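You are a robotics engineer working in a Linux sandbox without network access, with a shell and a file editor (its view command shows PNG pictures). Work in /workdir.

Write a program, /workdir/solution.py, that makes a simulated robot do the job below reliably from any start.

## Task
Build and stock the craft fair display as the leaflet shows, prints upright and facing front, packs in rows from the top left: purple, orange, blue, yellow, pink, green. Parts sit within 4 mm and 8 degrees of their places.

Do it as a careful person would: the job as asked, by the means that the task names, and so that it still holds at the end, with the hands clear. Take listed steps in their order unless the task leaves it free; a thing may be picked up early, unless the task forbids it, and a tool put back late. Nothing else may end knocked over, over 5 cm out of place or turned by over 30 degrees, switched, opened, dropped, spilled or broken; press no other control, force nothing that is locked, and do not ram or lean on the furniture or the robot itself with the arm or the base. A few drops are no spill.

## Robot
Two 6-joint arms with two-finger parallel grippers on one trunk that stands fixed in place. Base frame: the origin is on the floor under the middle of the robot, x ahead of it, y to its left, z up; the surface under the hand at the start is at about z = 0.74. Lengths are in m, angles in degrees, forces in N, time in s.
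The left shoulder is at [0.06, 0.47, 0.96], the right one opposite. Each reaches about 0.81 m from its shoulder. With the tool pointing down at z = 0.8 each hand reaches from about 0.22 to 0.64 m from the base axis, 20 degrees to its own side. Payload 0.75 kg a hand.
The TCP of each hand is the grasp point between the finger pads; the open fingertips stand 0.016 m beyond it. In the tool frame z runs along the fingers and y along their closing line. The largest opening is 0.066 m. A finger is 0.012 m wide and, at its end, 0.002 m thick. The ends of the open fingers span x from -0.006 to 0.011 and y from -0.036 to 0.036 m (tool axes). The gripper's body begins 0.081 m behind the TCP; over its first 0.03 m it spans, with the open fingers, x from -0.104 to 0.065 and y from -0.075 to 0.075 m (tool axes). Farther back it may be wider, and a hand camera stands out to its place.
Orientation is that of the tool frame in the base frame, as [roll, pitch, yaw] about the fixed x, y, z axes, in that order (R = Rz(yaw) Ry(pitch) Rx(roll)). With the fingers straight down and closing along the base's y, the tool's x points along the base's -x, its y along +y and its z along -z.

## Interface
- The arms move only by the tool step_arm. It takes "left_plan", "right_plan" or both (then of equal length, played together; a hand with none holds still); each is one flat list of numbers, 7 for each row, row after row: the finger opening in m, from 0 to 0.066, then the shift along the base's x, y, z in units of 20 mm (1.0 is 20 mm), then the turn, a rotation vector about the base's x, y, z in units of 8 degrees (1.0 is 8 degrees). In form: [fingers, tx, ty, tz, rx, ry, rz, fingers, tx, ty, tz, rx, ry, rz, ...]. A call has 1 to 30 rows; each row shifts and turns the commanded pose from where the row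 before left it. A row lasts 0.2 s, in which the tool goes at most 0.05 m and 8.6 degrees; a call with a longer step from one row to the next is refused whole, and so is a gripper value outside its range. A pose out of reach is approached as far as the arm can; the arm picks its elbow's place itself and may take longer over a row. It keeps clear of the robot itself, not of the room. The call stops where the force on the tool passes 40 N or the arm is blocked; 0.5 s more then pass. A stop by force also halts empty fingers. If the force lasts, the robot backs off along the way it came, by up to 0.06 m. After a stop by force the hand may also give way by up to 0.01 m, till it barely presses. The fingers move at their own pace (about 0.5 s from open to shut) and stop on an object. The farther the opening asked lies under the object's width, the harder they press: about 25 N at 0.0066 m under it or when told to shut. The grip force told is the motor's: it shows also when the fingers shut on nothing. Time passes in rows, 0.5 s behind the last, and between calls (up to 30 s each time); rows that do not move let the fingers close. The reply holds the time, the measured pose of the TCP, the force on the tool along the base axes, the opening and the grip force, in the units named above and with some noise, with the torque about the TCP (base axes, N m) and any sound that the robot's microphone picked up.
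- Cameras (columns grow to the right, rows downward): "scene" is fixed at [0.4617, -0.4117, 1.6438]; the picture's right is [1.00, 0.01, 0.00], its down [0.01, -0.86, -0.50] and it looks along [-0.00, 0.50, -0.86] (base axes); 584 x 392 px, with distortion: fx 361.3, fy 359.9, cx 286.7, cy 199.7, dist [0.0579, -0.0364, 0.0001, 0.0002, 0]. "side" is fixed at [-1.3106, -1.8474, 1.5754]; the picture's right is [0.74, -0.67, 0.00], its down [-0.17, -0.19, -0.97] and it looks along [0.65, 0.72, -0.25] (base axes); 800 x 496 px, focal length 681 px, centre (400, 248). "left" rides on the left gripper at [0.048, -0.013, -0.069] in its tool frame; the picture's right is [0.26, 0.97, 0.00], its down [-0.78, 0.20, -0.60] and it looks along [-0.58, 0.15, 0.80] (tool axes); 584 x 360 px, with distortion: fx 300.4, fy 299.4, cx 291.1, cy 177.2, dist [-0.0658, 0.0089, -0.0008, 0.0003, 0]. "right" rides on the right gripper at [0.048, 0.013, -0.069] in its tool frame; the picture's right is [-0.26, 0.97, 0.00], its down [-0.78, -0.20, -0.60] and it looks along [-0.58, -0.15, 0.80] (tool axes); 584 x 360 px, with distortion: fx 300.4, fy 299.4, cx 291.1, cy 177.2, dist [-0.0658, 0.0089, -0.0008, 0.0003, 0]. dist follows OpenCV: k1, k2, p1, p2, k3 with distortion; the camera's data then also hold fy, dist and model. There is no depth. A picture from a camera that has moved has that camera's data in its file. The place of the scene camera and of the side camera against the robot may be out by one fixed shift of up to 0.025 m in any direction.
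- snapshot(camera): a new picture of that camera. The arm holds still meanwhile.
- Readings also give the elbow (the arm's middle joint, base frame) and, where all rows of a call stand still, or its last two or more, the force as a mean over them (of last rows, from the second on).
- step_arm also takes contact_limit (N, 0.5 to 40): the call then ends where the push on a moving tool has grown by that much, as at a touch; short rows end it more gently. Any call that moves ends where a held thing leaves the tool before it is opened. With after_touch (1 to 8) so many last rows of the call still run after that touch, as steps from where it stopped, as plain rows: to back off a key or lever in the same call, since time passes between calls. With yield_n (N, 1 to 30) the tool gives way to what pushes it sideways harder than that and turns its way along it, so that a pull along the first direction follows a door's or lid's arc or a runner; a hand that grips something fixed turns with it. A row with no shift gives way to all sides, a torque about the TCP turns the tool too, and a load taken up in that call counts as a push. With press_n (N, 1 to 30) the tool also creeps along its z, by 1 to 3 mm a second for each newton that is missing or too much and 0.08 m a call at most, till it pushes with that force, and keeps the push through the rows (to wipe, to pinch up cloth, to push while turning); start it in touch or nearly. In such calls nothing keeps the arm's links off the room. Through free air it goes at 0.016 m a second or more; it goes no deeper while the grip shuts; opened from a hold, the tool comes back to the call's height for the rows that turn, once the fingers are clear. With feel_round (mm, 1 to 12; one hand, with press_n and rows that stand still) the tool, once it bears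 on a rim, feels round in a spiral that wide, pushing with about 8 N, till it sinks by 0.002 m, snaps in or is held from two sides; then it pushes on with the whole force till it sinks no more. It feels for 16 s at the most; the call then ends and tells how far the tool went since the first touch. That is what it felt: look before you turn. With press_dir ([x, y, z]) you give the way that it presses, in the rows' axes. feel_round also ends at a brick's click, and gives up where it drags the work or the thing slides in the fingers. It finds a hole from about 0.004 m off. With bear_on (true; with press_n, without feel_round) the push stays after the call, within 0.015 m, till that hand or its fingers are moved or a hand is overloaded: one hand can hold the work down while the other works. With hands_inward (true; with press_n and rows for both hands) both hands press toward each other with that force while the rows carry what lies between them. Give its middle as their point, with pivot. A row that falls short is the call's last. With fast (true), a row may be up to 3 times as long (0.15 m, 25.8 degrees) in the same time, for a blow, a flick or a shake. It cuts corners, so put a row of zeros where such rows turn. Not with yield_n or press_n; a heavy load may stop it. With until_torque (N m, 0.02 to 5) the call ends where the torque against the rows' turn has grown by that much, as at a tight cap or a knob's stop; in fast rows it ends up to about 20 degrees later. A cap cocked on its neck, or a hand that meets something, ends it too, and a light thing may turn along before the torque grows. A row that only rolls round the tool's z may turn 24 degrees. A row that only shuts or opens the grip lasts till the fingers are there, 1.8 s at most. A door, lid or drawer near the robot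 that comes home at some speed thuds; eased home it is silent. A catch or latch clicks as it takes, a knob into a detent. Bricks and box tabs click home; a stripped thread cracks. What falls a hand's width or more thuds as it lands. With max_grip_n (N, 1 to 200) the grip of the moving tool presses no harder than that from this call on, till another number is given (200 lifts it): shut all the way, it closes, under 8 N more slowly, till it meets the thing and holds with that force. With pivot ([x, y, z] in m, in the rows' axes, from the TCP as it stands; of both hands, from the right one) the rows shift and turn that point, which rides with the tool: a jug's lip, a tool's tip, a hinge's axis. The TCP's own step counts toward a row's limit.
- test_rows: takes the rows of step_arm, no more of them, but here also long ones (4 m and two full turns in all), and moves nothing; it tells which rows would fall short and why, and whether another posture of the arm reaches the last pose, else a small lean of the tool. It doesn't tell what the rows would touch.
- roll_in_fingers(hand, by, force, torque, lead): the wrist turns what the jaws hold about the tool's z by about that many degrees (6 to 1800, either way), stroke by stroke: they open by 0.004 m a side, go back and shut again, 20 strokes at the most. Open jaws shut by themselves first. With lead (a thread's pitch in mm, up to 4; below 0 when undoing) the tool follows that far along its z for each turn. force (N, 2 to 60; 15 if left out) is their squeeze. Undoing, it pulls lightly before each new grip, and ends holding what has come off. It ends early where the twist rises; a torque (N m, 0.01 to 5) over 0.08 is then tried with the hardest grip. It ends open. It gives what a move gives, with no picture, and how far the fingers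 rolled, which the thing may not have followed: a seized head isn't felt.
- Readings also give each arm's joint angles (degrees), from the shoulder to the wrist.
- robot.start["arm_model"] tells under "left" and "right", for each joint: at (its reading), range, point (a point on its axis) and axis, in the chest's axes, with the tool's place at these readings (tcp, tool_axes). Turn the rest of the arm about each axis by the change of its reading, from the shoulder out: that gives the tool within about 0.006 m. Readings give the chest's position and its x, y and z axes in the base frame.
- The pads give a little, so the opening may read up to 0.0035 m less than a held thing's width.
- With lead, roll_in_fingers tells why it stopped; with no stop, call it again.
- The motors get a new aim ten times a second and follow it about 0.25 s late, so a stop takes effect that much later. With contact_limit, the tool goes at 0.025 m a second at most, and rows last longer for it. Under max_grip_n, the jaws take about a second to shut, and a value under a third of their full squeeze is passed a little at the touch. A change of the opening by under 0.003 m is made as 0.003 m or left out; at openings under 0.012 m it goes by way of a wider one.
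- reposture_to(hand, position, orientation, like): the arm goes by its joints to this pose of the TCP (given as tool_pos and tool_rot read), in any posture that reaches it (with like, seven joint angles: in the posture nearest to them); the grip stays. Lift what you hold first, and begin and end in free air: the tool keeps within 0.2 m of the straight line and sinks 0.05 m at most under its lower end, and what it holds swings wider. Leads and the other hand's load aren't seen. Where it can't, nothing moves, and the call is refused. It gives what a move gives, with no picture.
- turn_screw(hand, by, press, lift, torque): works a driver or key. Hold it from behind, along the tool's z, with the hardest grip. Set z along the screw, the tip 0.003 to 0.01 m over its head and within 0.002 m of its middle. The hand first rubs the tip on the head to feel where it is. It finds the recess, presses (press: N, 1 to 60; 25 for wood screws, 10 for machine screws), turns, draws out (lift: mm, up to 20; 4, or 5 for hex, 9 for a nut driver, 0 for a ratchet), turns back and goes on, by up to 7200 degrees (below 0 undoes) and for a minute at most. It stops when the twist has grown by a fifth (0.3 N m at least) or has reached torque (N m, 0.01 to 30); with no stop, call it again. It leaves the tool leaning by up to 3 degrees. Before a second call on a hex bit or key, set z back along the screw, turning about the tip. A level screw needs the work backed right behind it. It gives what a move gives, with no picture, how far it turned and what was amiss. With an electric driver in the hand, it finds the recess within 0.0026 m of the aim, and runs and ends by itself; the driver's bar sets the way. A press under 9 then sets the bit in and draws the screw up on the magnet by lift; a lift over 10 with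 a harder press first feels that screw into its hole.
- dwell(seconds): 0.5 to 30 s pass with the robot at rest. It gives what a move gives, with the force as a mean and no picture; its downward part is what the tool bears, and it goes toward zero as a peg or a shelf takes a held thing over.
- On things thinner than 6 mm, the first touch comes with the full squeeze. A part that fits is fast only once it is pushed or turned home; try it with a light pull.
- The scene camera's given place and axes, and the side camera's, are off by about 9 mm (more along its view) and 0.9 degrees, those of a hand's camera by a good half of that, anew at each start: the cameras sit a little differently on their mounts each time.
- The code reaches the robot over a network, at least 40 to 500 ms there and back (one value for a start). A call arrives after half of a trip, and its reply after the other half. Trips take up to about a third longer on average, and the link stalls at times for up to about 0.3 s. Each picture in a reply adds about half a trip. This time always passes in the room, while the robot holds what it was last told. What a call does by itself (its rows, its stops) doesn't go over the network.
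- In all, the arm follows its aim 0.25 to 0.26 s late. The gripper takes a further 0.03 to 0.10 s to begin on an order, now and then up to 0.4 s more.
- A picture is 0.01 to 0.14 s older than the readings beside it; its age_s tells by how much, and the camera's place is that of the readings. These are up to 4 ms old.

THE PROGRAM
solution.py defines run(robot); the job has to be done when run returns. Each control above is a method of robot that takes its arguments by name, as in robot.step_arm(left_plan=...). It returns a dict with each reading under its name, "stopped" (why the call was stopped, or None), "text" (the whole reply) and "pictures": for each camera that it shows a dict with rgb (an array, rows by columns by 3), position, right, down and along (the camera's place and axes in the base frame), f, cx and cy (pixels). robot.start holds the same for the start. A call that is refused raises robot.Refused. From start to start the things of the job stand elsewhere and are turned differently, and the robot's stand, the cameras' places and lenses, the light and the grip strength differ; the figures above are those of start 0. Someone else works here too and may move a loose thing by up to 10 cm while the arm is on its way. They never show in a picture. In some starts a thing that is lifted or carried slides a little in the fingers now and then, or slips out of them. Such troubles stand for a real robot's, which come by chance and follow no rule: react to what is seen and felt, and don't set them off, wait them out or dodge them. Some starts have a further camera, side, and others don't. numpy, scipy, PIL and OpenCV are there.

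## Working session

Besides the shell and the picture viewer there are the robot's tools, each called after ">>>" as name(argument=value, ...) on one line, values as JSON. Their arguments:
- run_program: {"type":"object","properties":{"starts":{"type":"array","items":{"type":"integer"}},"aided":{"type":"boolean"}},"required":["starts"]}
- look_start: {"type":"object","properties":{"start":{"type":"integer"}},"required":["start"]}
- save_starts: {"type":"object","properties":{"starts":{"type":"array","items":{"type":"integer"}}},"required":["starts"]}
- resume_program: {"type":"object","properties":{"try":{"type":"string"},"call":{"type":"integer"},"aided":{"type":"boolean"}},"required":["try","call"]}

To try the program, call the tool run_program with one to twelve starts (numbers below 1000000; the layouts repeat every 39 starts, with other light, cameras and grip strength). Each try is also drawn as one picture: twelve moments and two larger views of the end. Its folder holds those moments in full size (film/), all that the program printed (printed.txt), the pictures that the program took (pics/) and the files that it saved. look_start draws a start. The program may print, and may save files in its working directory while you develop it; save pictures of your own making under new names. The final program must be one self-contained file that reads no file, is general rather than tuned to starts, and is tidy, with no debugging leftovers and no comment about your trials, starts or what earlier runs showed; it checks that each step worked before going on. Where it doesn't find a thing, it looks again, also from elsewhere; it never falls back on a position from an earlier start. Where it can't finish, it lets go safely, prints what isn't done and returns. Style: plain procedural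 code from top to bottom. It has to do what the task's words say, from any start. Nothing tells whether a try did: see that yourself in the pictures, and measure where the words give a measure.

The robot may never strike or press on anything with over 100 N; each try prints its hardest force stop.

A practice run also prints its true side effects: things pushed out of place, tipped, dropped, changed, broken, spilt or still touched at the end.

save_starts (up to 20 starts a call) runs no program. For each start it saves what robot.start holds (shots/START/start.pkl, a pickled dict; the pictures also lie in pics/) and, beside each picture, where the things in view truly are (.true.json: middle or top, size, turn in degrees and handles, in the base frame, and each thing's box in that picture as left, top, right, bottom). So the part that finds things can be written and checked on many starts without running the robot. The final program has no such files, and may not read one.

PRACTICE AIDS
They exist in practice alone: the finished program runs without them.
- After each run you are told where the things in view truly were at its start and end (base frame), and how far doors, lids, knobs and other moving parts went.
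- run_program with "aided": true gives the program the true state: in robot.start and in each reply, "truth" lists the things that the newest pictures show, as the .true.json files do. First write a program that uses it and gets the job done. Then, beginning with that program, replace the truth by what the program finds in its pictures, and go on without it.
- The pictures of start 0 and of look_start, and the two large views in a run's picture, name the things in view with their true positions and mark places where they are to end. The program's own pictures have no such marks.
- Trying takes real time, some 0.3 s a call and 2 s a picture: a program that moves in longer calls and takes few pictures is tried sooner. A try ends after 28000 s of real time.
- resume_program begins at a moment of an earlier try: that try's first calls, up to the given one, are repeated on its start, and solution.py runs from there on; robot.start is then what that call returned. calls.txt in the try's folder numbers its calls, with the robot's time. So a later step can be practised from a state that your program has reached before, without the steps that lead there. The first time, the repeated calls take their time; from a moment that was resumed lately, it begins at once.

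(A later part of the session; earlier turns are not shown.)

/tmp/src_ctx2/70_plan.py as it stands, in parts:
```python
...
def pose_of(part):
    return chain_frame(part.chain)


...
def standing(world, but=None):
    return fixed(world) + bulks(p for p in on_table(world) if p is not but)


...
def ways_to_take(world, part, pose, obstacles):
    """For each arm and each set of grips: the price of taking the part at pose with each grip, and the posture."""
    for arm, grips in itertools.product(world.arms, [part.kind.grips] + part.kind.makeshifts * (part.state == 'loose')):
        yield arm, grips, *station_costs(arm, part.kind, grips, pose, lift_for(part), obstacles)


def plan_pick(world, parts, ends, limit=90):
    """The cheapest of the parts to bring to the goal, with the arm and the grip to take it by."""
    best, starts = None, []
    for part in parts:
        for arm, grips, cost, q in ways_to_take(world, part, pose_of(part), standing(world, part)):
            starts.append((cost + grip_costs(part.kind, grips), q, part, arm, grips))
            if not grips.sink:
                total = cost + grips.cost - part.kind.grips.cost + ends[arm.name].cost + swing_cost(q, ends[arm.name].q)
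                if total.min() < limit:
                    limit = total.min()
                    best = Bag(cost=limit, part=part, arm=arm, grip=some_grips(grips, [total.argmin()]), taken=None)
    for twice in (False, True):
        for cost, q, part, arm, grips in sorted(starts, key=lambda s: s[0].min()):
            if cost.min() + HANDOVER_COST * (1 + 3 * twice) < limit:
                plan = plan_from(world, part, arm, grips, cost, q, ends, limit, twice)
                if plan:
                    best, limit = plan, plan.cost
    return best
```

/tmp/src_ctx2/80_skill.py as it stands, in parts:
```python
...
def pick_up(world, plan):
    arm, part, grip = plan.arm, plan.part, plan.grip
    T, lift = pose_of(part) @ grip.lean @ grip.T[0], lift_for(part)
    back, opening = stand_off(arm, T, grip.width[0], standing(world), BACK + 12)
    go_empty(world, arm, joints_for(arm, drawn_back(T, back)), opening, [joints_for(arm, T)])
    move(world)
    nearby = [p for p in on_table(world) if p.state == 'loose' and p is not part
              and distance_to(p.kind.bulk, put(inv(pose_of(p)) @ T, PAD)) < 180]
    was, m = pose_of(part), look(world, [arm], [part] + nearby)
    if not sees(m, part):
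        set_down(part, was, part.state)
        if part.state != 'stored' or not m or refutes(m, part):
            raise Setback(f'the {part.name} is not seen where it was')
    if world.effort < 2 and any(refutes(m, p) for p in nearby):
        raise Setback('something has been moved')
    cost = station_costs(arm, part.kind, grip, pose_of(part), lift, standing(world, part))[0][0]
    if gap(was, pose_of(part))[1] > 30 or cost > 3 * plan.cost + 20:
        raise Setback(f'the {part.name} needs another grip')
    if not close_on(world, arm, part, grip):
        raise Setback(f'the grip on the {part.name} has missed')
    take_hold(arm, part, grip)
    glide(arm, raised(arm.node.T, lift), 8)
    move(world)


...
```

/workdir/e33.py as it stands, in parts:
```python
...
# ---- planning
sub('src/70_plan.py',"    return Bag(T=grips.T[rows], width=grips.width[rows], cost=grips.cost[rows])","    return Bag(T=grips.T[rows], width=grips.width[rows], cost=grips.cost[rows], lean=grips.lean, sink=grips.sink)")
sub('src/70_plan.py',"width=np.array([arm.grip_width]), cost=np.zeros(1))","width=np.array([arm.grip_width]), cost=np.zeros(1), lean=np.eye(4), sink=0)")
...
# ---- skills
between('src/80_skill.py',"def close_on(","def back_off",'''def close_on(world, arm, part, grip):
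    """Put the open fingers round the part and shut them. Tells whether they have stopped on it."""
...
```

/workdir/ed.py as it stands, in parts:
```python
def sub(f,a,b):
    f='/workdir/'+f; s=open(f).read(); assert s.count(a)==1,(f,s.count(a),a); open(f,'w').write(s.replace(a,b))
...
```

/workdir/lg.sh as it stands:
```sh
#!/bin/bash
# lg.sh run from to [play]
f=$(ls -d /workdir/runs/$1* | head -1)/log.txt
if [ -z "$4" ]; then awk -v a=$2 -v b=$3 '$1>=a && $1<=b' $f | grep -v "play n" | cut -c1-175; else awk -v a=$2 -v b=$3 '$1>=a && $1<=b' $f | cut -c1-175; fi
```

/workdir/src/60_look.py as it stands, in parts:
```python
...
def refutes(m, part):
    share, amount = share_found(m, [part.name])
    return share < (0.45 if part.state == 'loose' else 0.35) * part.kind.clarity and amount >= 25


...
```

>>> run_program(starts=[100,101,102,103,104,105,106,107,108,109,110,111])

```text
start 100: the program ran to its end; ended at 723 s after 374 calls; force stops 0; side effects: none; picture: runs/026_start100/film.png
truly, at the start (base frame, m): stepped side middle [0.511, -0.149, 0.831], turned -90.0 degrees; stepped side middle [0.511, -0.197, 0.831], turned -90.0 degrees; slotted shelf middle [0.358, 0.418, 0.759], turned 77.0 degrees; slotted shelf middle [0.435, 0.368, 0.759], turned -90.0 degrees; slotted shelf middle [0.49, 0.366, 0.759], turned -92.0 degrees; navy sign middle [0.58, 0.366, 0.782], turned -90.0 degrees; pink sticker pack middle [0.57, -0.259, 0.781], turned -90.0 degrees; green sticker pack middle [0.38, -0.337, 0.781], turned -90.0 degrees; blue sticker pack middle [0.57, -0.337, 0.781], turned -90.0 degrees; yellow sticker pack middle [0.475, -0.259, 0.781], turned -90.0 degrees; purple sticker pack middle [0.38, -0.259, 0.781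], turned -90.0 degrees; orange sticker pack middle [0.475, -0.337, 0.781], turned -90.0 degrees; price tag middle [0.365, 0.186, 0.78], turned -90.0 degrees; purple tester spray middle [0.314, -0.25, 0.799], turned 75.0 degrees; display base middle [0.495, 0.056, 0.755], turned -90.0 degrees; display board middle [0.465, 0.056, 0.752], turned -90.0 degrees
truly, at the end (base frame, m): stepped side middle [0.496, 0.141, 0.831], turned -90.0 degrees; stepped side middle [0.496, -0.029, 0.831], turned -90.0 degrees; slotted shelf middle [0.523, 0.057, 0.828], turned 90.0 degrees; slotted shelf middle [0.485, 0.056, 0.804], turned -90.0 degrees; slotted shelf middle [0.448, 0.055, 0.78], turned -90.0 degrees; navy sign middle [0.555, 0.056, 0.908], turned -90.0 degrees; pink sticker pack middle [0.448, 0.095, 0.808], turned -90.0 degrees; green sticker pack middle [0.448, 0.016, 0.808], turned -90.0 degrees; blue sticker pack middle [0.485, 0.095, 0.832], turned -90.0 degrees; yellow sticker pack middle [0.484, 0.016, 0.832], turned -90.0 degrees; purple sticker pack middle [0.524, 0.097, 0.856], turned -90.0 degrees; orange sticker pack middle [0.523, 0.016, 0.856], turned -89.0 degrees; price tag middle [0.447, 0.196, 0.78], turned -90.0 degrees; purple tester spray middle [0.453, -0.093, 0.803], turned -90.0 degrees
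The display is built and stocked.
sim 723 s, real 1555 s, cpu 156 s, from 05:51:27, calls 374, done 14

start 101: the program ran to its end; ended at 736 s after 395 calls; force stops 0; side effects: none; picture: runs/026_start101/film.png
truly, at the start (base frame, m): stepped side middle [0.511, -0.149, 0.831], turned -90.0 degrees; stepped side middle [0.511, -0.197, 0.831], turned -90.0 degrees; slotted shelf middle [0.367, 0.401, 0.759], turned -73.0 degrees; slotted shelf middle [0.435, 0.368, 0.759], turned -90.0 degrees; slotted shelf middle [0.63, 0.368, 0.758], turned 97.0 degrees; navy sign middle [0.58, 0.366, 0.782], turned -90.0 degrees; pink sticker pack middle [0.57, -0.259, 0.781], turned -90.0 degrees; green sticker pack middle [0.38, -0.337, 0.781], turned -90.0 degrees; blue sticker pack middle [0.57, -0.337, 0.781], turned -90.0 degrees; yellow sticker pack middle [0.475, -0.259, 0.781], turned -90.0 degrees; purple sticker pack middle [0.38, -0.259, 0.781], turned -90.0 degrees; orange sticker pack middle [0.475, -0.337, 0.781], turned -90.0 degrees; price tag middle [0.365, 0.186, 0.78], turned -90.0 degrees; purple tester spray middle [0.429, -0.239, 0.799], turned 92.0 degrees; display board middle [0.465, 0.056, 0.752], turned -90.0 degrees; display base middle [0.495, 0.056, 0.755], turned -90.0 degrees
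truly, at the end (base frame, m): stepped side middle [0.495, 0.141, 0.831], turned -90.0 degrees; stepped side middle [0.495, -0.029, 0.831], turned -90.0 degrees; slotted shelf middle [0.523, 0.055, 0.828], turned 90.0 degrees; slotted shelf middle [0.485, 0.057, 0.804], turned -90.0 degrees; slotted shelf middle [0.448, 0.056, 0.78], turned -90.0 degrees; navy sign middle [0.555, 0.055, 0.908], turned -90.0 degrees; pink sticker pack middle [0.447, 0.095, 0.808], turned -90.0 degrees; green sticker pack middle [0.448, 0.015, 0.808], turned -90.0 degrees; blue sticker pack middle [0.485, 0.097, 0.832], turned -90.0 degrees; yellow sticker pack middle [0.485, 0.017, 0.832], turned -90.0 degrees; purple sticker pack middle [0.524, 0.096, 0.856], turned -90.0 degrees; orange sticker pack middle [0.523, 0.016, 0.856], turned -90.0 degrees; price tag middle [0.448, 0.196, 0.78], turned -90.0 degrees; purple tester spray middle [0.453, -0.094, 0.803], turned -90.0 degrees
left side: the side 1 is not seen where it was
The display is built and stocked.
sim 736 s, real 1617 s, cpu 174 s, from 05:50:38, calls 395, done 14

start 102: the program ran to its end; ended at 783 s after 388 calls; force stops 0; side effects: none; picture: runs/026_start102/film.png
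truly, at the start (base frame, m): stepped side middle [0.511, -0.149, 0.831], turned -90.0 degrees; stepped side middle [0.511, -0.197, 0.831], turned -90.0 degrees; slotted shelf middle [0.33, 0.367, 0.759], turned 106.0 degrees; slotted shelf middle [0.622, 0.442, 0.759], turned 88.0 degrees; slotted shelf middle [0.528, 0.354, 0.759], turned -102.0 degrees; navy sign middle [0.58, 0.366, 0.782], turned -90.0 degrees; pink sticker pack middle [0.57, -0.259, 0.781], turned -90.0 degrees; green sticker pack middle [0.38, -0.337, 0.781], turned -90.0 degrees; blue sticker pack middle [0.57, -0.337, 0.781], turned -90.0 degrees; yellow sticker pack middle [0.475, -0.259, 0.781], turned -90.0 degrees; purple sticker pack middle [0.38, -0.259, 0.781], turned -90.0 degrees; orange sticker pack middle [0.475, -0.337, 0.781], turned -90.0 degrees; price tag middle [0.365, 0.186, 0.78], turned -90.0 degrees; purple tester spray middle [0.318, -0.12, 0.799], turned 71.0 degrees; display board middle [0.465, 0.056, 0.752], turned -90.0 degrees; display base middle [0.495, 0.056, 0.755], turned -90.0 degrees
truly, at the end (base frame, m): stepped side middle [0.496, -0.029, 0.831], turned -90.0 degrees; stepped side middle [0.496, 0.141, 0.831], turned -90.0 degrees; slotted shelf middle [0.447, 0.056, 0.78], turned 90.0 degrees; slotted shelf middle [0.523, 0.057, 0.828], turned 90.0 degrees; slotted shelf middle [0.486, 0.055, 0.804], turned 90.0 degrees; navy sign middle [0.555, 0.055, 0.908], turned -90.0 degrees; pink sticker pack middle [0.448, 0.096, 0.808], turned -90.0 degrees; green sticker pack middle [0.448, 0.017, 0.808], turned -90.0 degrees; blue sticker pack middle [0.486, 0.095, 0.832], turned -90.0 degrees; yellow sticker pack middle [0.486, 0.015, 0.832],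 turned -90.0 degrees; purple sticker pack middle [0.524, 0.096, 0.856], turned -90.0 degrees; orange sticker pack middle [0.524, 0.017, 0.856], turned -90.0 degrees; price tag middle [0.447, 0.197, 0.78], turned -90.0 degrees; purple tester spray middle [0.453, -0.093, 0.803], turned -90.0 degrees
The display is built and stocked.
sim 783 s, real 1626 s, cpu 157 s, from 05:51:29, calls 388, done 14

start 103: the program ran to its end; ended at 707 s after 399 calls; force stops 0; side effects: none; picture: runs/026_start103/film.png
truly, at the start (base frame, m): stepped side middle [0.461, -0.149, 0.831], turned -90.0 degrees; stepped side middle [0.461, -0.197, 0.831], turned -90.0 degrees; slotted shelf middle [0.31, 0.425, 0.759], turned -106.0 degrees; slotted shelf middle [0.385, 0.368, 0.759], turned -90.0 degrees; slotted shelf middle [0.44, 0.366, 0.759], turned -92.0 degrees; navy sign middle [0.53, 0.366, 0.782], turned -90.0 degrees; pink sticker pack middle [0.52, -0.259, 0.781], turned -90.0 degrees; green sticker pack middle [0.33, -0.337, 0.781], turned -90.0 degrees; blue sticker pack middle [0.52, -0.337, 0.781], turned -90.0 degrees; yellow sticker pack middle [0.425, -0.259, 0.781], turned -90.0 degrees; purple sticker pack middle [0.33, -0.259, 0.781], turned -90.0 degrees; orange sticker pack middle [0.425, -0.337, 0.781], turned -90.0 degrees; price tag middle [0.315, 0.186, 0.78], turned -90.0 degrees; purple tester spray middle [0.382, -0.273, 0.799], turned 52.0 degrees; display base middle [0.445, 0.056, 0.755], turned -90.0 degrees; display board middle [0.415, 0.056, 0.752], turned -90.0 degrees
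truly, at the end (base frame, m): stepped side middle [0.445, 0.141, 0.831], turned -90.0 degrees; stepped side middle [0.446, -0.029, 0.831], turned -90.0 degrees; slotted shelf middle [0.473, 0.057, 0.828], turned -90.0 degrees; slotted shelf middle [0.435, 0.055, 0.804], turned -90.0 degrees; slotted shelf middle [0.397, 0.055, 0.78], turned -90.0 degrees; navy sign middle [0.505, 0.055, 0.908], turned -90.0 degrees; pink sticker pack middle [0.397, 0.095, 0.808], turned -90.0 degrees; green sticker pack middle [0.397, 0.015, 0.808], turned -90.0 degrees; blue sticker pack middle [0.436, 0.094, 0.832], turned -90.0 degrees; yellow sticker pack middle [0.435, 0.016, 0.832], turned -90.0 degrees; purple sticker pack middle [0.474, 0.096, 0.856], turned -90.0 degrees; orange sticker pack middle [0.473, 0.017, 0.856], turned -91.0 degrees; price tag middle [0.397, 0.197, 0.78], turned -90.0 degrees; purple tester spray middle [0.403, -0.093, 0.803], turned -90.0 degrees
The display is built and stocked.
sim 707 s, real 1555 s, cpu 162 s, from 05:51:27, calls 399, done 14

start 104: the program ran to its end; ended at 902 s after 435 calls; force stops 0; side effects: none; picture: runs/026_start104/film.png
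truly, at the start (base frame, m): stepped side middle [0.561, -0.149, 0.831], turned -90.0 degrees; stepped side middle [0.561, -0.197, 0.831], turned -90.0 degrees; slotted shelf middle [0.405, 0.421, 0.759], turned 111.0 degrees; slotted shelf middle [0.485, 0.368, 0.759], turned -90.0 degrees; slotted shelf middle [0.522, 0.438, 0.759], turned 89.0 degrees; navy sign middle [0.63, 0.366, 0.782], turned -90.0 degrees; pink sticker pack middle [0.62, -0.259, 0.781], turned -90.0 degrees; green sticker pack middle [0.43, -0.337, 0.781], turned -90.0 degrees; blue sticker pack middle [0.62, -0.337, 0.781], turned -90.0 degrees; yellow sticker pack middle [0.525, -0.259, 0.781], turned -90.0 degrees; purple sticker pack middle [0.43, -0.259, 0.781], turned -90.0 degrees; orange sticker pack middle [0.525, -0.337, 0.781], turned -90.0 degrees; price tag middle [0.415, 0.186, 0.78], turned -90.0 degrees; purple tester spray middle [0.366, -0.274, 0.799], turned 97.0 degrees; display board middle [0.515, 0.056, 0.752], turned -90.0 degrees; display base middle [0.545, 0.056, 0.755], turned -90.0 degrees
truly, at the end (base frame, m): stepped side middle [0.546, 0.141, 0.831], turned -90.0 degrees; stepped side middle [0.546, -0.029, 0.831], turned -90.0 degrees; slotted shelf middle [0.498, 0.057, 0.78], turned 90.0 degrees; slotted shelf middle [0.574, 0.056, 0.828], turned 90.0 degrees; slotted shelf middle [0.536, 0.057, 0.804], turned 90.0 degrees; navy sign middle [0.605, 0.056, 0.908], turned -90.0 degrees; pink sticker pack middle [0.499, 0.096, 0.808], turned -90.0 degrees; green sticker pack middle [0.499, 0.017, 0.808], turned -90.0 degrees; blue sticker pack middle [0.537, 0.096, 0.832], turned -90.0 degrees; yellow sticker pack middle [0.537, 0.016, 0.832],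 turned -90.0 degrees; purple sticker pack middle [0.574, 0.096, 0.856], turned -90.0 degrees; orange sticker pack middle [0.573, 0.015, 0.856], turned -90.0 degrees; price tag middle [0.497, 0.197, 0.78], turned -90.0 degrees; purple tester spray middle [0.503, -0.094, 0.803], turned -91.0 degrees
yellow pack: something has been moved
The display is built and stocked.
sim 902 s, real 1932 s, cpu 208 s, from 05:51:03, calls 435, done 14

start 105: the program ran to its end; ended at 724 s after 384 calls; force stops 0; side effects: none; picture: runs/026_start105/film.png
truly, at the start (base frame, m): stepped side middle [0.511, -0.149, 0.831], turned -90.0 degrees; stepped side middle [0.511, -0.197, 0.831], turned -90.0 degrees; slotted shelf middle [0.38, 0.37, 0.759], turned -88.0 degrees; slotted shelf middle [0.314, 0.225, 0.759], turned -85.0 degrees; slotted shelf middle [0.631, 0.327, 0.758], turned -100.0 degrees; navy sign middle [0.58, 0.366, 0.782], turned -90.0 degrees; pink sticker pack middle [0.57, -0.259, 0.781], turned -90.0 degrees; green sticker pack middle [0.38, -0.337, 0.781], turned -90.0 degrees; blue sticker pack middle [0.57, -0.337, 0.781], turned -90.0 degrees; yellow sticker pack middle [0.475, -0.259, 0.781], turned -90.0 degrees; purple sticker pack middle [0.38, -0.259, 0.781], turned -90.0 degrees; orange sticker pack middle [0.475, -0.337, 0.781], turned -90.0 degrees; price tag middle [0.365, 0.186, 0.78], turned -90.0 degrees; purple tester spray middle [0.333, -0.252, 0.799], turned 32.0 degrees; display board middle [0.465, 0.056, 0.752], turned -90.0 degrees; display base middle [0.495, 0.056, 0.755], turned -90.0 degrees
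truly, at the end (base frame, m): stepped side middle [0.496, 0.141, 0.831], turned -90.0 degrees; stepped side middle [0.496, -0.029, 0.831], turned -90.0 degrees; slotted shelf middle [0.485, 0.055, 0.804], turned -90.0 degrees; slotted shelf middle [0.524, 0.055, 0.828], turned -90.0 degrees; slotted shelf middle [0.448, 0.055, 0.78], turned -90.0 degrees; navy sign middle [0.556, 0.056, 0.908], turned -90.0 degrees; pink sticker pack middle [0.449, 0.094, 0.808], turned -90.0 degrees; green sticker pack middle [0.448, 0.015, 0.808], turned -91.0 degrees; blue sticker pack middle [0.486, 0.094, 0.832], turned -90.0 degrees; yellow sticker pack middle [0.485, 0.016, 0.832], turned -90.0 degrees; purple sticker pack middle [0.525, 0.095, 0.856], turned -90.0 degrees; orange sticker pack middle [0.524, 0.015, 0.856], turned -90.0 degrees; price tag middle [0.447, 0.198, 0.78], turned -90.0 degrees; purple tester spray middle [0.452, -0.093, 0.803], turned -90.0 degrees
The display is built and stocked.
sim 724 s, real 1592 s, cpu 151 s, from 05:50:38, calls 384, done 14

start 106: the program ran to its end; ended at 892 s after 438 calls; force stops 0; side effects: none; picture: runs/026_start106/film.png
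truly, at the start (base frame, m): stepped side middle [0.461, -0.099, 0.831], turned -90.0 degrees; stepped side middle [0.461, -0.147, 0.831], turned -90.0 degrees; slotted shelf middle [0.341, 0.367, 0.759], turned 91.0 degrees; slotted shelf middle [0.385, 0.418, 0.759], turned -90.0 degrees; slotted shelf middle [0.44, 0.416, 0.759], turned -92.0 degrees; navy sign middle [0.53, 0.416, 0.782], turned -90.0 degrees; pink sticker pack middle [0.52, -0.209, 0.781], turned -90.0 degrees; green sticker pack middle [0.33, -0.287, 0.781], turned -90.0 degrees; blue sticker pack middle [0.52, -0.287, 0.781], turned -90.0 degrees; yellow sticker pack middle [0.425, -0.209, 0.781], turned -90.0 degrees; purple sticker pack middle [0.33, -0.209, 0.781], turned -90.0 degrees; orange sticker pack middle [0.425, -0.287, 0.781], turned -90.0 degrees; price tag middle [0.315, 0.236, 0.78], turned -90.0 degrees; purple tester spray middle [0.3, -0.016, 0.799], turned -19.0 degrees; display base middle [0.445, 0.106, 0.755], turned -90.0 degrees; display board middle [0.415, 0.106, 0.752], turned -90.0 degrees
truly, at the end (base frame, m): stepped side middle [0.445, 0.191, 0.831], turned -90.0 degrees; stepped side middle [0.445, 0.021, 0.831], turned -90.0 degrees; slotted shelf middle [0.435, 0.107, 0.804], turned 90.0 degrees; slotted shelf middle [0.397, 0.106, 0.78], turned -90.0 degrees; slotted shelf middle [0.473, 0.105, 0.828], turned 90.0 degrees; navy sign middle [0.505, 0.105, 0.908], turned -90.0 degrees; pink sticker pack middle [0.398, 0.146, 0.808], turned -90.0 degrees; green sticker pack middle [0.398, 0.066, 0.808], turned -90.0 degrees; blue sticker pack middle [0.435, 0.146, 0.832], turned -90.0 degrees; yellow sticker pack middle [0.435, 0.067, 0.832], turned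 -90.0 degrees; purple sticker pack middle [0.473, 0.145, 0.856], turned -89.0 degrees; orange sticker pack middle [0.474, 0.065, 0.856], turned -90.0 degrees; price tag middle [0.397, 0.246, 0.78], turned -90.0 degrees; purple tester spray middle [0.403, -0.044, 0.803], turned -90.0 degrees
bottom shelf: the shelf 2 has slipped out
top shelf: the grip on the shelf 2 has missed
The display is built and stocked.
sim 892 s, real 1888 s, cpu 234 s, from 05:50:37, calls 438, done 14

start 107: the program ran to its end; ended at 704 s after 377 calls; force stops 0; side effects: none; picture: runs/026_start107/film.png
truly, at the start (base frame, m): stepped side middle [0.511, -0.099, 0.831], turned -90.0 degrees; stepped side middle [0.511, -0.147, 0.831], turned -90.0 degrees; slotted shelf middle [0.338, 0.389, 0.759], turned -120.0 degrees; slotted shelf middle [0.5, 0.468, 0.759], turned -118.0 degrees; slotted shelf middle [0.623, 0.249, 0.759], turned -97.0 degrees; navy sign middle [0.58, 0.416, 0.782], turned -90.0 degrees; pink sticker pack middle [0.57, -0.209, 0.781], turned -90.0 degrees; green sticker pack middle [0.38, -0.287, 0.781], turned -90.0 degrees; blue sticker pack middle [0.57, -0.287, 0.781], turned -90.0 degrees; yellow sticker pack middle [0.475, -0.209, 0.781], turned -90.0 degrees; purple sticker pack middle [0.38, -0.209, 0.781], turned -90.0 degrees; orange sticker pack middle [0.475, -0.287, 0.781], turned -90.0 degrees; price tag middle [0.365, 0.236, 0.78], turned -90.0 degrees; purple tester spray middle [0.334, -0.097, 0.799], turned 18.0 degrees; display base middle [0.495, 0.106, 0.755], turned -90.0 degrees; display board middle [0.465, 0.106, 0.752], turned -90.0 degrees
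truly, at the end (base frame, m): stepped side middle [0.496, 0.021, 0.831], turned -90.0 degrees; stepped side middle [0.496, 0.191, 0.831], turned -90.0 degrees; slotted shelf middle [0.448, 0.106, 0.78], turned -90.0 degrees; slotted shelf middle [0.486, 0.105, 0.804], turned -90.0 degrees; slotted shelf middle [0.524, 0.105, 0.828], turned -90.0 degrees; navy sign middle [0.556, 0.105, 0.908], turned -90.0 degrees; pink sticker pack middle [0.449, 0.145, 0.808], turned -90.0 degrees; green sticker pack middle [0.449, 0.066, 0.808], turned -90.0 degrees; blue sticker pack middle [0.486, 0.145, 0.832], turned -90.0 degrees; yellow sticker pack middle [0.486, 0.066, 0.832], turned -90.0 degrees; purple sticker pack middle [0.525, 0.145, 0.856], turned -90.0 degrees; orange sticker pack middle [0.525, 0.065, 0.856], turned -90.0 degrees; price tag middle [0.447, 0.247, 0.78], turned -89.0 degrees; purple tester spray middle [0.453, -0.043, 0.803], turned -90.0 degrees
The display is built and stocked.
sim 704 s, real 1549 s, cpu 159 s, from 05:51:26, calls 377, done 14

start 108: the program ran to its end; ended at 743 s after 381 calls; force stops 0; side effects: none; picture: runs/026_start108/film.png
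truly, at the start (base frame, m): stepped side middle [0.511, -0.149, 0.831], turned -90.0 degrees; stepped side middle [0.511, -0.197, 0.831], turned -90.0 degrees; slotted shelf middle [0.493, 0.35, 0.759], turned -98.0 degrees; slotted shelf middle [0.435, 0.368, 0.759], turned -90.0 degrees; slotted shelf middle [0.326, 0.2, 0.759], turned 89.0 degrees; navy sign middle [0.58, 0.366, 0.782], turned -90.0 degrees; pink sticker pack middle [0.57, -0.259, 0.781], turned -90.0 degrees; green sticker pack middle [0.38, -0.337, 0.781], turned -90.0 degrees; blue sticker pack middle [0.57, -0.337, 0.781], turned -90.0 degrees; yellow sticker pack middle [0.475, -0.259, 0.781], turned -90.0 degrees; purple sticker pack middle [0.38, -0.259, 0.781], turned -90.0 degrees; orange sticker pack middle [0.475, -0.337, 0.781], turned -90.0 degrees; price tag middle [0.365, 0.186, 0.78], turned -90.0 degrees; purple tester spray middle [0.327, -0.068, 0.799], turned 20.0 degrees; display board middle [0.465, 0.056, 0.752], turned -90.0 degrees; display base middle [0.495, 0.056, 0.755], turned -90.0 degrees
truly, at the end (base frame, m): stepped side middle [0.497, 0.14, 0.831], turned -90.0 degrees; stepped side middle [0.496, -0.03, 0.831], turned -90.0 degrees; slotted shelf middle [0.486, 0.056, 0.804], turned -90.0 degrees; slotted shelf middle [0.448, 0.055, 0.78], turned -90.0 degrees; slotted shelf middle [0.524, 0.055, 0.828], turned 90.0 degrees; navy sign middle [0.556, 0.055, 0.908], turned -90.0 degrees; pink sticker pack middle [0.448, 0.094, 0.808], turned -90.0 degrees; green sticker pack middle [0.448, 0.015, 0.808], turned -90.0 degrees; blue sticker pack middle [0.487, 0.096, 0.832], turned -90.0 degrees; yellow sticker pack middle [0.486, 0.016, 0.832], turned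 -90.0 degrees; purple sticker pack middle [0.525, 0.094, 0.856], turned -90.0 degrees; orange sticker pack middle [0.524, 0.014, 0.856], turned -90.0 degrees; price tag middle [0.448, 0.197, 0.78], turned -90.0 degrees; purple tester spray middle [0.454, -0.093, 0.803], turned -90.0 degrees
The display is built and stocked.
sim 743 s, real 1635 s, cpu 156 s, from 05:51:07, calls 381, done 14

start 109: the program ran to its end; ended at 762 s after 390 calls; force stops 0; side effects: none; picture: runs/026_start109/film.png
truly, at the start (base frame, m): stepped side middle [0.511, -0.149, 0.831], turned -90.0 degrees; stepped side middle [0.511, -0.197, 0.831], turned -90.0 degrees; slotted shelf middle [0.323, 0.371, 0.759], turned -121.0 degrees; slotted shelf middle [0.435, 0.368, 0.759], turned -90.0 degrees; slotted shelf middle [0.49, 0.366, 0.759], turned -92.0 degrees; navy sign middle [0.58, 0.366, 0.782], turned -90.0 degrees; pink sticker pack middle [0.57, -0.259, 0.781], turned -90.0 degrees; green sticker pack middle [0.38, -0.337, 0.781], turned -90.0 degrees; blue sticker pack middle [0.57, -0.337, 0.781], turned -90.0 degrees; yellow sticker pack middle [0.475, -0.259, 0.781], turned -90.0 degrees; purple sticker pack middle [0.38, -0.259, 0.781], turned -90.0 degrees; orange sticker pack middle [0.475, -0.337, 0.781], turned -90.0 degrees; price tag middle [0.365, 0.186, 0.78], turned -90.0 degrees; purple tester spray middle [0.398, -0.196, 0.799], turned 178.0 degrees; display board middle [0.465, 0.056, 0.752], turned -90.0 degrees; display base middle [0.495, 0.056, 0.755], turned -90.0 degrees
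truly, at the end (base frame, m): stepped side middle [0.496, -0.029, 0.831], turned -90.0 degrees; stepped side middle [0.496, 0.141, 0.831], turned -90.0 degrees; slotted shelf middle [0.486, 0.055, 0.804], turned -90.0 degrees; slotted shelf middle [0.524, 0.057, 0.828], turned -90.0 degrees; slotted shelf middle [0.447, 0.057, 0.78], turned -90.0 degrees; navy sign middle [0.556, 0.056, 0.908], turned -90.0 degrees; pink sticker pack middle [0.447, 0.097, 0.808], turned -90.0 degrees; green sticker pack middle [0.446, 0.017, 0.808], turned -90.0 degrees; blue sticker pack middle [0.486, 0.095, 0.832], turned -90.0 degrees; yellow sticker pack middle [0.486, 0.016, 0.832], turned -90.0 degrees; purple sticker pack middle [0.525, 0.097, 0.856], turned -90.0 degrees; orange sticker pack middle [0.525, 0.017, 0.856], turned -90.0 degrees; price tag middle [0.447, 0.197, 0.78], turned -90.0 degrees; purple tester spray middle [0.454, -0.093, 0.803], turned -90.0 degrees
The display is built and stocked.
sim 762 s, real 1675 s, cpu 162 s, from 05:50:37, calls 390, done 14

start 110: the program ran to its end; ended at 824 s after 447 calls; force stops 0; side effects: none; picture: runs/026_start110/film.png
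truly, at the start (base frame, m): stepped side middle [0.561, -0.149, 0.831], turned -90.0 degrees; stepped side middle [0.561, -0.197, 0.831], turned -90.0 degrees; slotted shelf middle [0.43, 0.37, 0.759], turned -88.0 degrees; slotted shelf middle [0.485, 0.368, 0.759], turned -90.0 degrees; slotted shelf middle [0.547, 0.357, 0.759], turned 86.0 degrees; navy sign middle [0.63, 0.366, 0.782], turned -90.0 degrees; pink sticker pack middle [0.62, -0.259, 0.781], turned -90.0 degrees; green sticker pack middle [0.43, -0.337, 0.781], turned -90.0 degrees; blue sticker pack middle [0.62, -0.337, 0.781], turned -90.0 degrees; yellow sticker pack middle [0.525, -0.259, 0.781], turned -90.0 degrees; purple sticker pack middle [0.43, -0.259, 0.781], turned -90.0 degrees; orange sticker pack middle [0.525, -0.337, 0.781], turned -90.0 degrees; price tag middle [0.415, 0.186, 0.78], turned -90.0 degrees; purple tester spray middle [0.401, 0.083, 0.799], turned 20.0 degrees; display base middle [0.545, 0.056, 0.755], turned -90.0 degrees; display board middle [0.515, 0.056, 0.752], turned -90.0 degrees
truly, at the end (base frame, m): stepped side middle [0.546, 0.141, 0.831], turned -90.0 degrees; stepped side middle [0.546, -0.029, 0.831], turned -90.0 degrees; slotted shelf middle [0.498, 0.056, 0.78], turned -90.0 degrees; slotted shelf middle [0.574, 0.057, 0.828], turned -90.0 degrees; slotted shelf middle [0.536, 0.056, 0.804], turned 90.0 degrees; navy sign middle [0.606, 0.056, 0.908], turned -90.0 degrees; pink sticker pack middle [0.499, 0.095, 0.808], turned -90.0 degrees; green sticker pack middle [0.498, 0.015, 0.808], turned -90.0 degrees; blue sticker pack middle [0.537, 0.096, 0.832], turned -90.0 degrees; yellow sticker pack middle [0.536, 0.016, 0.832],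 turned -90.0 degrees; purple sticker pack middle [0.574, 0.096, 0.856], turned -91.0 degrees; orange sticker pack middle [0.574, 0.016, 0.856], turned -90.0 degrees; price tag middle [0.497, 0.197, 0.78], turned -89.0 degrees; purple tester spray middle [0.503, -0.093, 0.803], turned -89.0 degrees
The display is built and stocked.
sim 824 s, real 1872 s, cpu 180 s, from 05:51:04, calls 447, done 14

start 111: the program ran to its end; ended at 748 s after 406 calls; force stops 0; side effects: none; picture: runs/026_start111/film.png
truly, at the start (base frame, m): stepped side middle [0.461, -0.099, 0.831], turned -90.0 degrees; stepped side middle [0.461, -0.147, 0.831], turned -90.0 degrees; slotted shelf middle [0.333, 0.39, 0.759], turned -88.0 degrees; slotted shelf middle [0.283, 0.32, 0.759], turned 94.0 degrees; slotted shelf middle [0.482, 0.461, 0.759], turned 101.0 degrees; navy sign middle [0.53, 0.416, 0.782], turned -90.0 degrees; pink sticker pack middle [0.52, -0.209, 0.781], turned -90.0 degrees; green sticker pack middle [0.33, -0.287, 0.781], turned -90.0 degrees; blue sticker pack middle [0.52, -0.287, 0.781], turned -90.0 degrees; yellow sticker pack middle [0.425, -0.209, 0.781], turned -90.0 degrees; purple sticker pack middle [0.33, -0.209, 0.781], turned -90.0 degrees; orange sticker pack middle [0.425, -0.287, 0.781], turned -90.0 degrees; price tag middle [0.315, 0.236, 0.78], turned -90.0 degrees; purple tester spray middle [0.565, 0.059, 0.799], turned 90.0 degrees; display board middle [0.415, 0.106, 0.752], turned -90.0 degrees; display base middle [0.445, 0.106, 0.755], turned -90.0 degrees
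truly, at the end (base frame, m): stepped side middle [0.446, 0.021, 0.831], turned -90.0 degrees; stepped side middle [0.446, 0.191, 0.831], turned -90.0 degrees; slotted shelf middle [0.436, 0.106, 0.804], turned -90.0 degrees; slotted shelf middle [0.398, 0.105, 0.78], turned 90.0 degrees; slotted shelf middle [0.474, 0.107, 0.828], turned 90.0 degrees; navy sign middle [0.505, 0.105, 0.908], turned -90.0 degrees; pink sticker pack middle [0.398, 0.144, 0.808], turned -90.0 degrees; green sticker pack middle [0.398, 0.066, 0.808], turned -90.0 degrees; blue sticker pack middle [0.436, 0.145, 0.832], turned -90.0 degrees; yellow sticker pack middle [0.436, 0.066, 0.832], turned -90.0 degrees; purple sticker pack middle [0.474, 0.147, 0.856], turned -90.0 degrees; orange sticker pack middle [0.475, 0.068, 0.856], turned -90.0 degrees; price tag middle [0.397, 0.247, 0.78], turned -90.0 degrees; purple tester spray middle [0.404, -0.043, 0.803], turned -90.0 degrees
The display is built and stocked.
sim 748 s, real 1659 s, cpu 166 s, from 05:51:06, calls 406, done 14
```

```bash
cd /workdir; cp -r src /tmp/src_026; ls runs/026_start100; for s in 101 104 106; do echo == $s; grep -n -B7 -A1 'SETBACK in pick_up' runs/026_start$s/log.txt | cut -c1-190; done; grep -h 'TEXT' runs/026*/log.txt | cut -c8-90 | sed 's/[0-9.]\+/N/g' | sort | uniq -c | sort -rn | head
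```

```text
calls.txt
data.pkl
film
film.png
log.txt
pics
printed.txt
solution.py
== 101
29-  30.6 DO_JOB left side real 280
30-  30.6 PICK_UP side 1 right cost 13.6 lean0 sink0 w6 p[-26   0  42] a[ 0.87  0.   -0.5 ] c[0.5  0.   0.87] real 294
31-  69.7     play n23 r 38 at [ -76.1 -205.5   78.1] miss [-1.9 -0.4  0.8] dq [ 0.14 -0.33  0.71 -0.86  0.01  0.25] w 66.1 F [-0.2 -0.2  2.6]
32-  69.7   look#9 n24 1.2s known 0.95/558 r [-0.3  1.2  0.8 -0.1 -0.1  0. ]
33-  69.7        REFUTED side 1 stored 0.24/29
34-  69.7        side 1 stored 0.24/29 at [  15. -205.    3.    0.    0.    0.] moved [0. 0. 0. 0. 0. 0.]
35-  69.7        spray loose 0.61/72 at [ -66.9 -303.3   -0.3    0.3    0.6   91.8] moved [-0.1  0.9 -0.4  0.5 -0.  -0.2]
36:  69.7 SETBACK in pick_up the side 1 is not seen where it was
37-  69.7 SETBACK in do_job the side 1 is not seen where it was
== 104
368- 541.2 DO_JOB yellow pack real 1233
369- 541.2 PICK_UP pack 3 right cost 8.0 lean0 sink0 w4 p[  0 -21  53] a[ 0.    0.87 -0.5 ] c[0.   0.5  0.87] real 1234
370- 551.6     play n276 r 31 at [ -21.7 -386.9   77.3] miss [-1.4  2.3 -3.4] dq [ 0.37  0.72 -0.85 -0.86  0.59  0.53] w 15.8 F [-6.3  1.   2.1]
371- 551.6   look#48 n277 0.6s known 0.98/532 r [-0.8  0.1 -0.7 -0.1 -0.1 -0. ]
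372- 551.6        REFUTED spray loose 0.19/62
373- 551.6        pack 3 stored 0.89/47 at [ -19.9 -315.     2.     0.3    0.     0. ] moved [ 0.1 -0.  -0.   0.3  0.   0. ]
374- 551.6        spray loose 0.19/62 at [-177.8 -337.6    0.1   -0.3    0.    97. ] moved [0. 0. 0. 0. 0. 0.]
375: 551.6 SETBACK in pick_up something has been moved
376- 551.6 SETBACK in do_job something has been moved
== 106
206- 316.0 PICK_UP shelf 2 left cost 23.0 lean0 sink0 w22 p[ 7  0 11] a[-1.  0.  0.] c[-0. -1.  0.] real 821
207- 324.9     play n141 l 19 at [ 19.  304.5  76.2] miss [-0.1 -0.7  0.2] dq [ 0.24 -0.16  0.21 -0.39 -0.29  0.45] w 66.0 F [ 0.9 -0.2  2.4]
208- 324.9   look#36 n142 0.8s known 0.98/293 l [ 0.4 -0.3  0.1 -0.  -0.1 -0. ]
209- 324.9        shelf 2 loose 1.00/73 at [  8.2 309.9  11.4 125.2  -3.2 127.4] moved [ 1.5 -0.6 -0.2  0.2  0.9  0.6] [  0. -44. -19. -12.]
210- 327.4     play n143 l 3 at [ 18.9 304.7  54.1] miss [ 0.5 -0.6 -0.4] dq [ 0.15  0.09 -0.04 -0.24 -0.16  0.29] w 34.0 F [ 0.9 -0.9  2.7]
211- 329.0     play n144 l 4 at [ 18.1 304.7  27.8] miss [-0.7 -0.7  0.3] dq [ 0.07 -0.09  0.1   0.16  0.04 -0.33] w 34.0 F [1.2 0.1 2.6]
212- 330.5     play n145 l 2 at [ 18.1 305.6  27. ] miss [-0.   0.8 -0.8] dq [-0.01  0.06  0.1  -0.33 -0.24  0.74] w 0.0 F [ 2.  -0.3  2.8]
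213: 330.5 SETBACK in pick_up the grip on the shelf 2 has missed
214- 330.5 SETBACK in do_job the grip on the shelf 2 has missed
```

View /workdir/runs/026_start106/film.png

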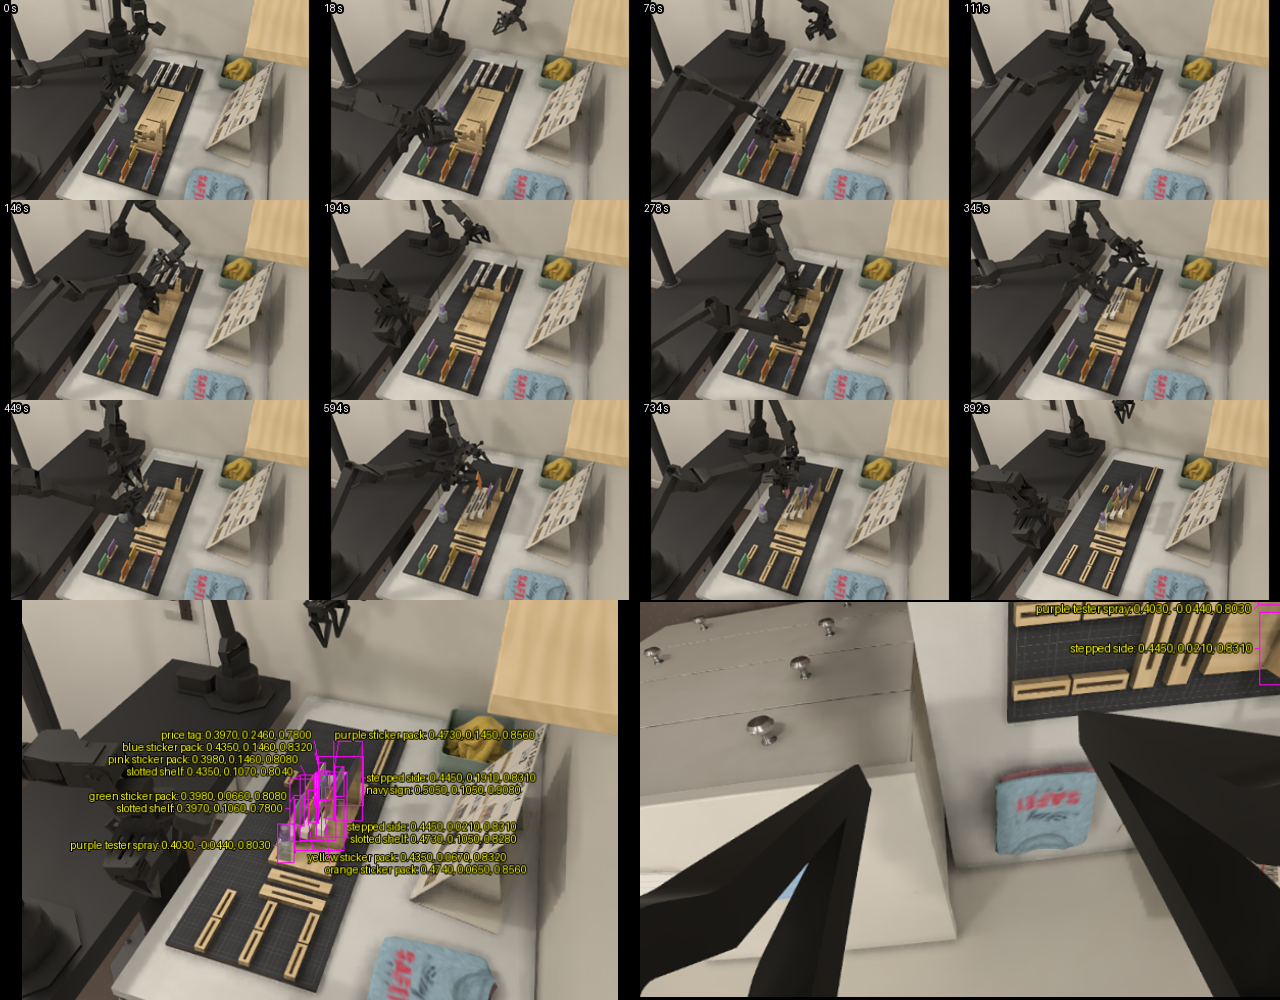

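```bash
cd /workdir && ./lg.sh 026_start106 330 365 | grep -v 'known'; OMP_NUM_THREADS=1 python rl.py 026_start101 '[9]' 1 1.3; cp v/m.png v/m1.png;  OMP_NUM_THREADS=1 python rl.py 026_start106 '[36,37,38]' 3 0.9
```

```text
 330.5 SETBACK in pick_up the grip on the shelf 2 has missed
 330.5 SETBACK in do_job the grip on the shelf 2 has missed
 330.5 GET_CLEAR  real 840
 333.5 TAKE_STOCK
 337.3        REFUTED shelf 2 loose 0.34/85
 346.5        REFUTED shelf 2 loose 0.26/53
 346.5 LOOK_ROUND shelf 2 real 871
```

View /workdir/v/m1.png

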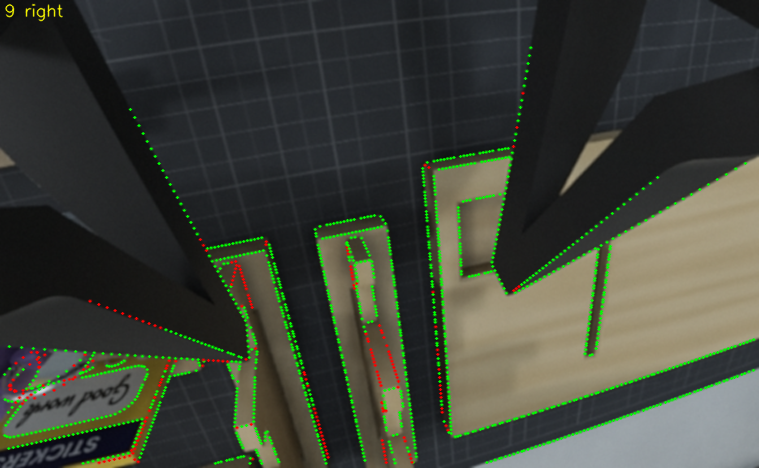

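View /workdir/v/m.png

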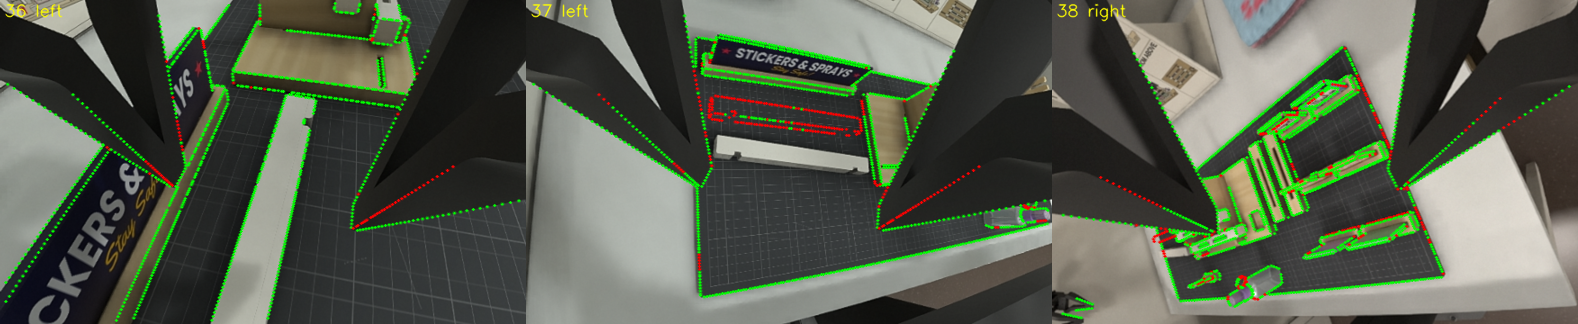

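```bash
cd /workdir && python - <<'E'
exec(open('ed.py').read())
sub('src/80_skill.py','''        if part.state != 'stored' or not m or refutes(m, part):
''','''        if not m or world.effort < 2 * (part.state != 'stored') + 2 * refutes(m, part):
''')
sub('src/70_plan.py','''    """The cheapest of the parts to bring to the goal, with the arm and the grip to take it by."""
    best, starts = None, []
    for part in parts:
        for arm, grips, cost, q in ways_to_take(world, part, pose_of(part), standing(world, part)):
''','''    """The cheapest of the parts to bring to the goal, with the arm and the grip to take it by.
    After repeated setbacks, the choice is varied."""
    best, starts, rng = None, [], np.random.default_rng(world.effort)
    for part in parts:
        for arm, grips, cost, q in ways_to_take(world, part, pose_of(part), standing(world, part)):
            cost = cost + rng.random(len(cost)) * 5 * max(world.effort - 1, 0)
''')
E
python build.py dev 'DROPS=lambda seed,k: k>=3 and (k+seed)%4==0'
```

```text
2559 lines
```

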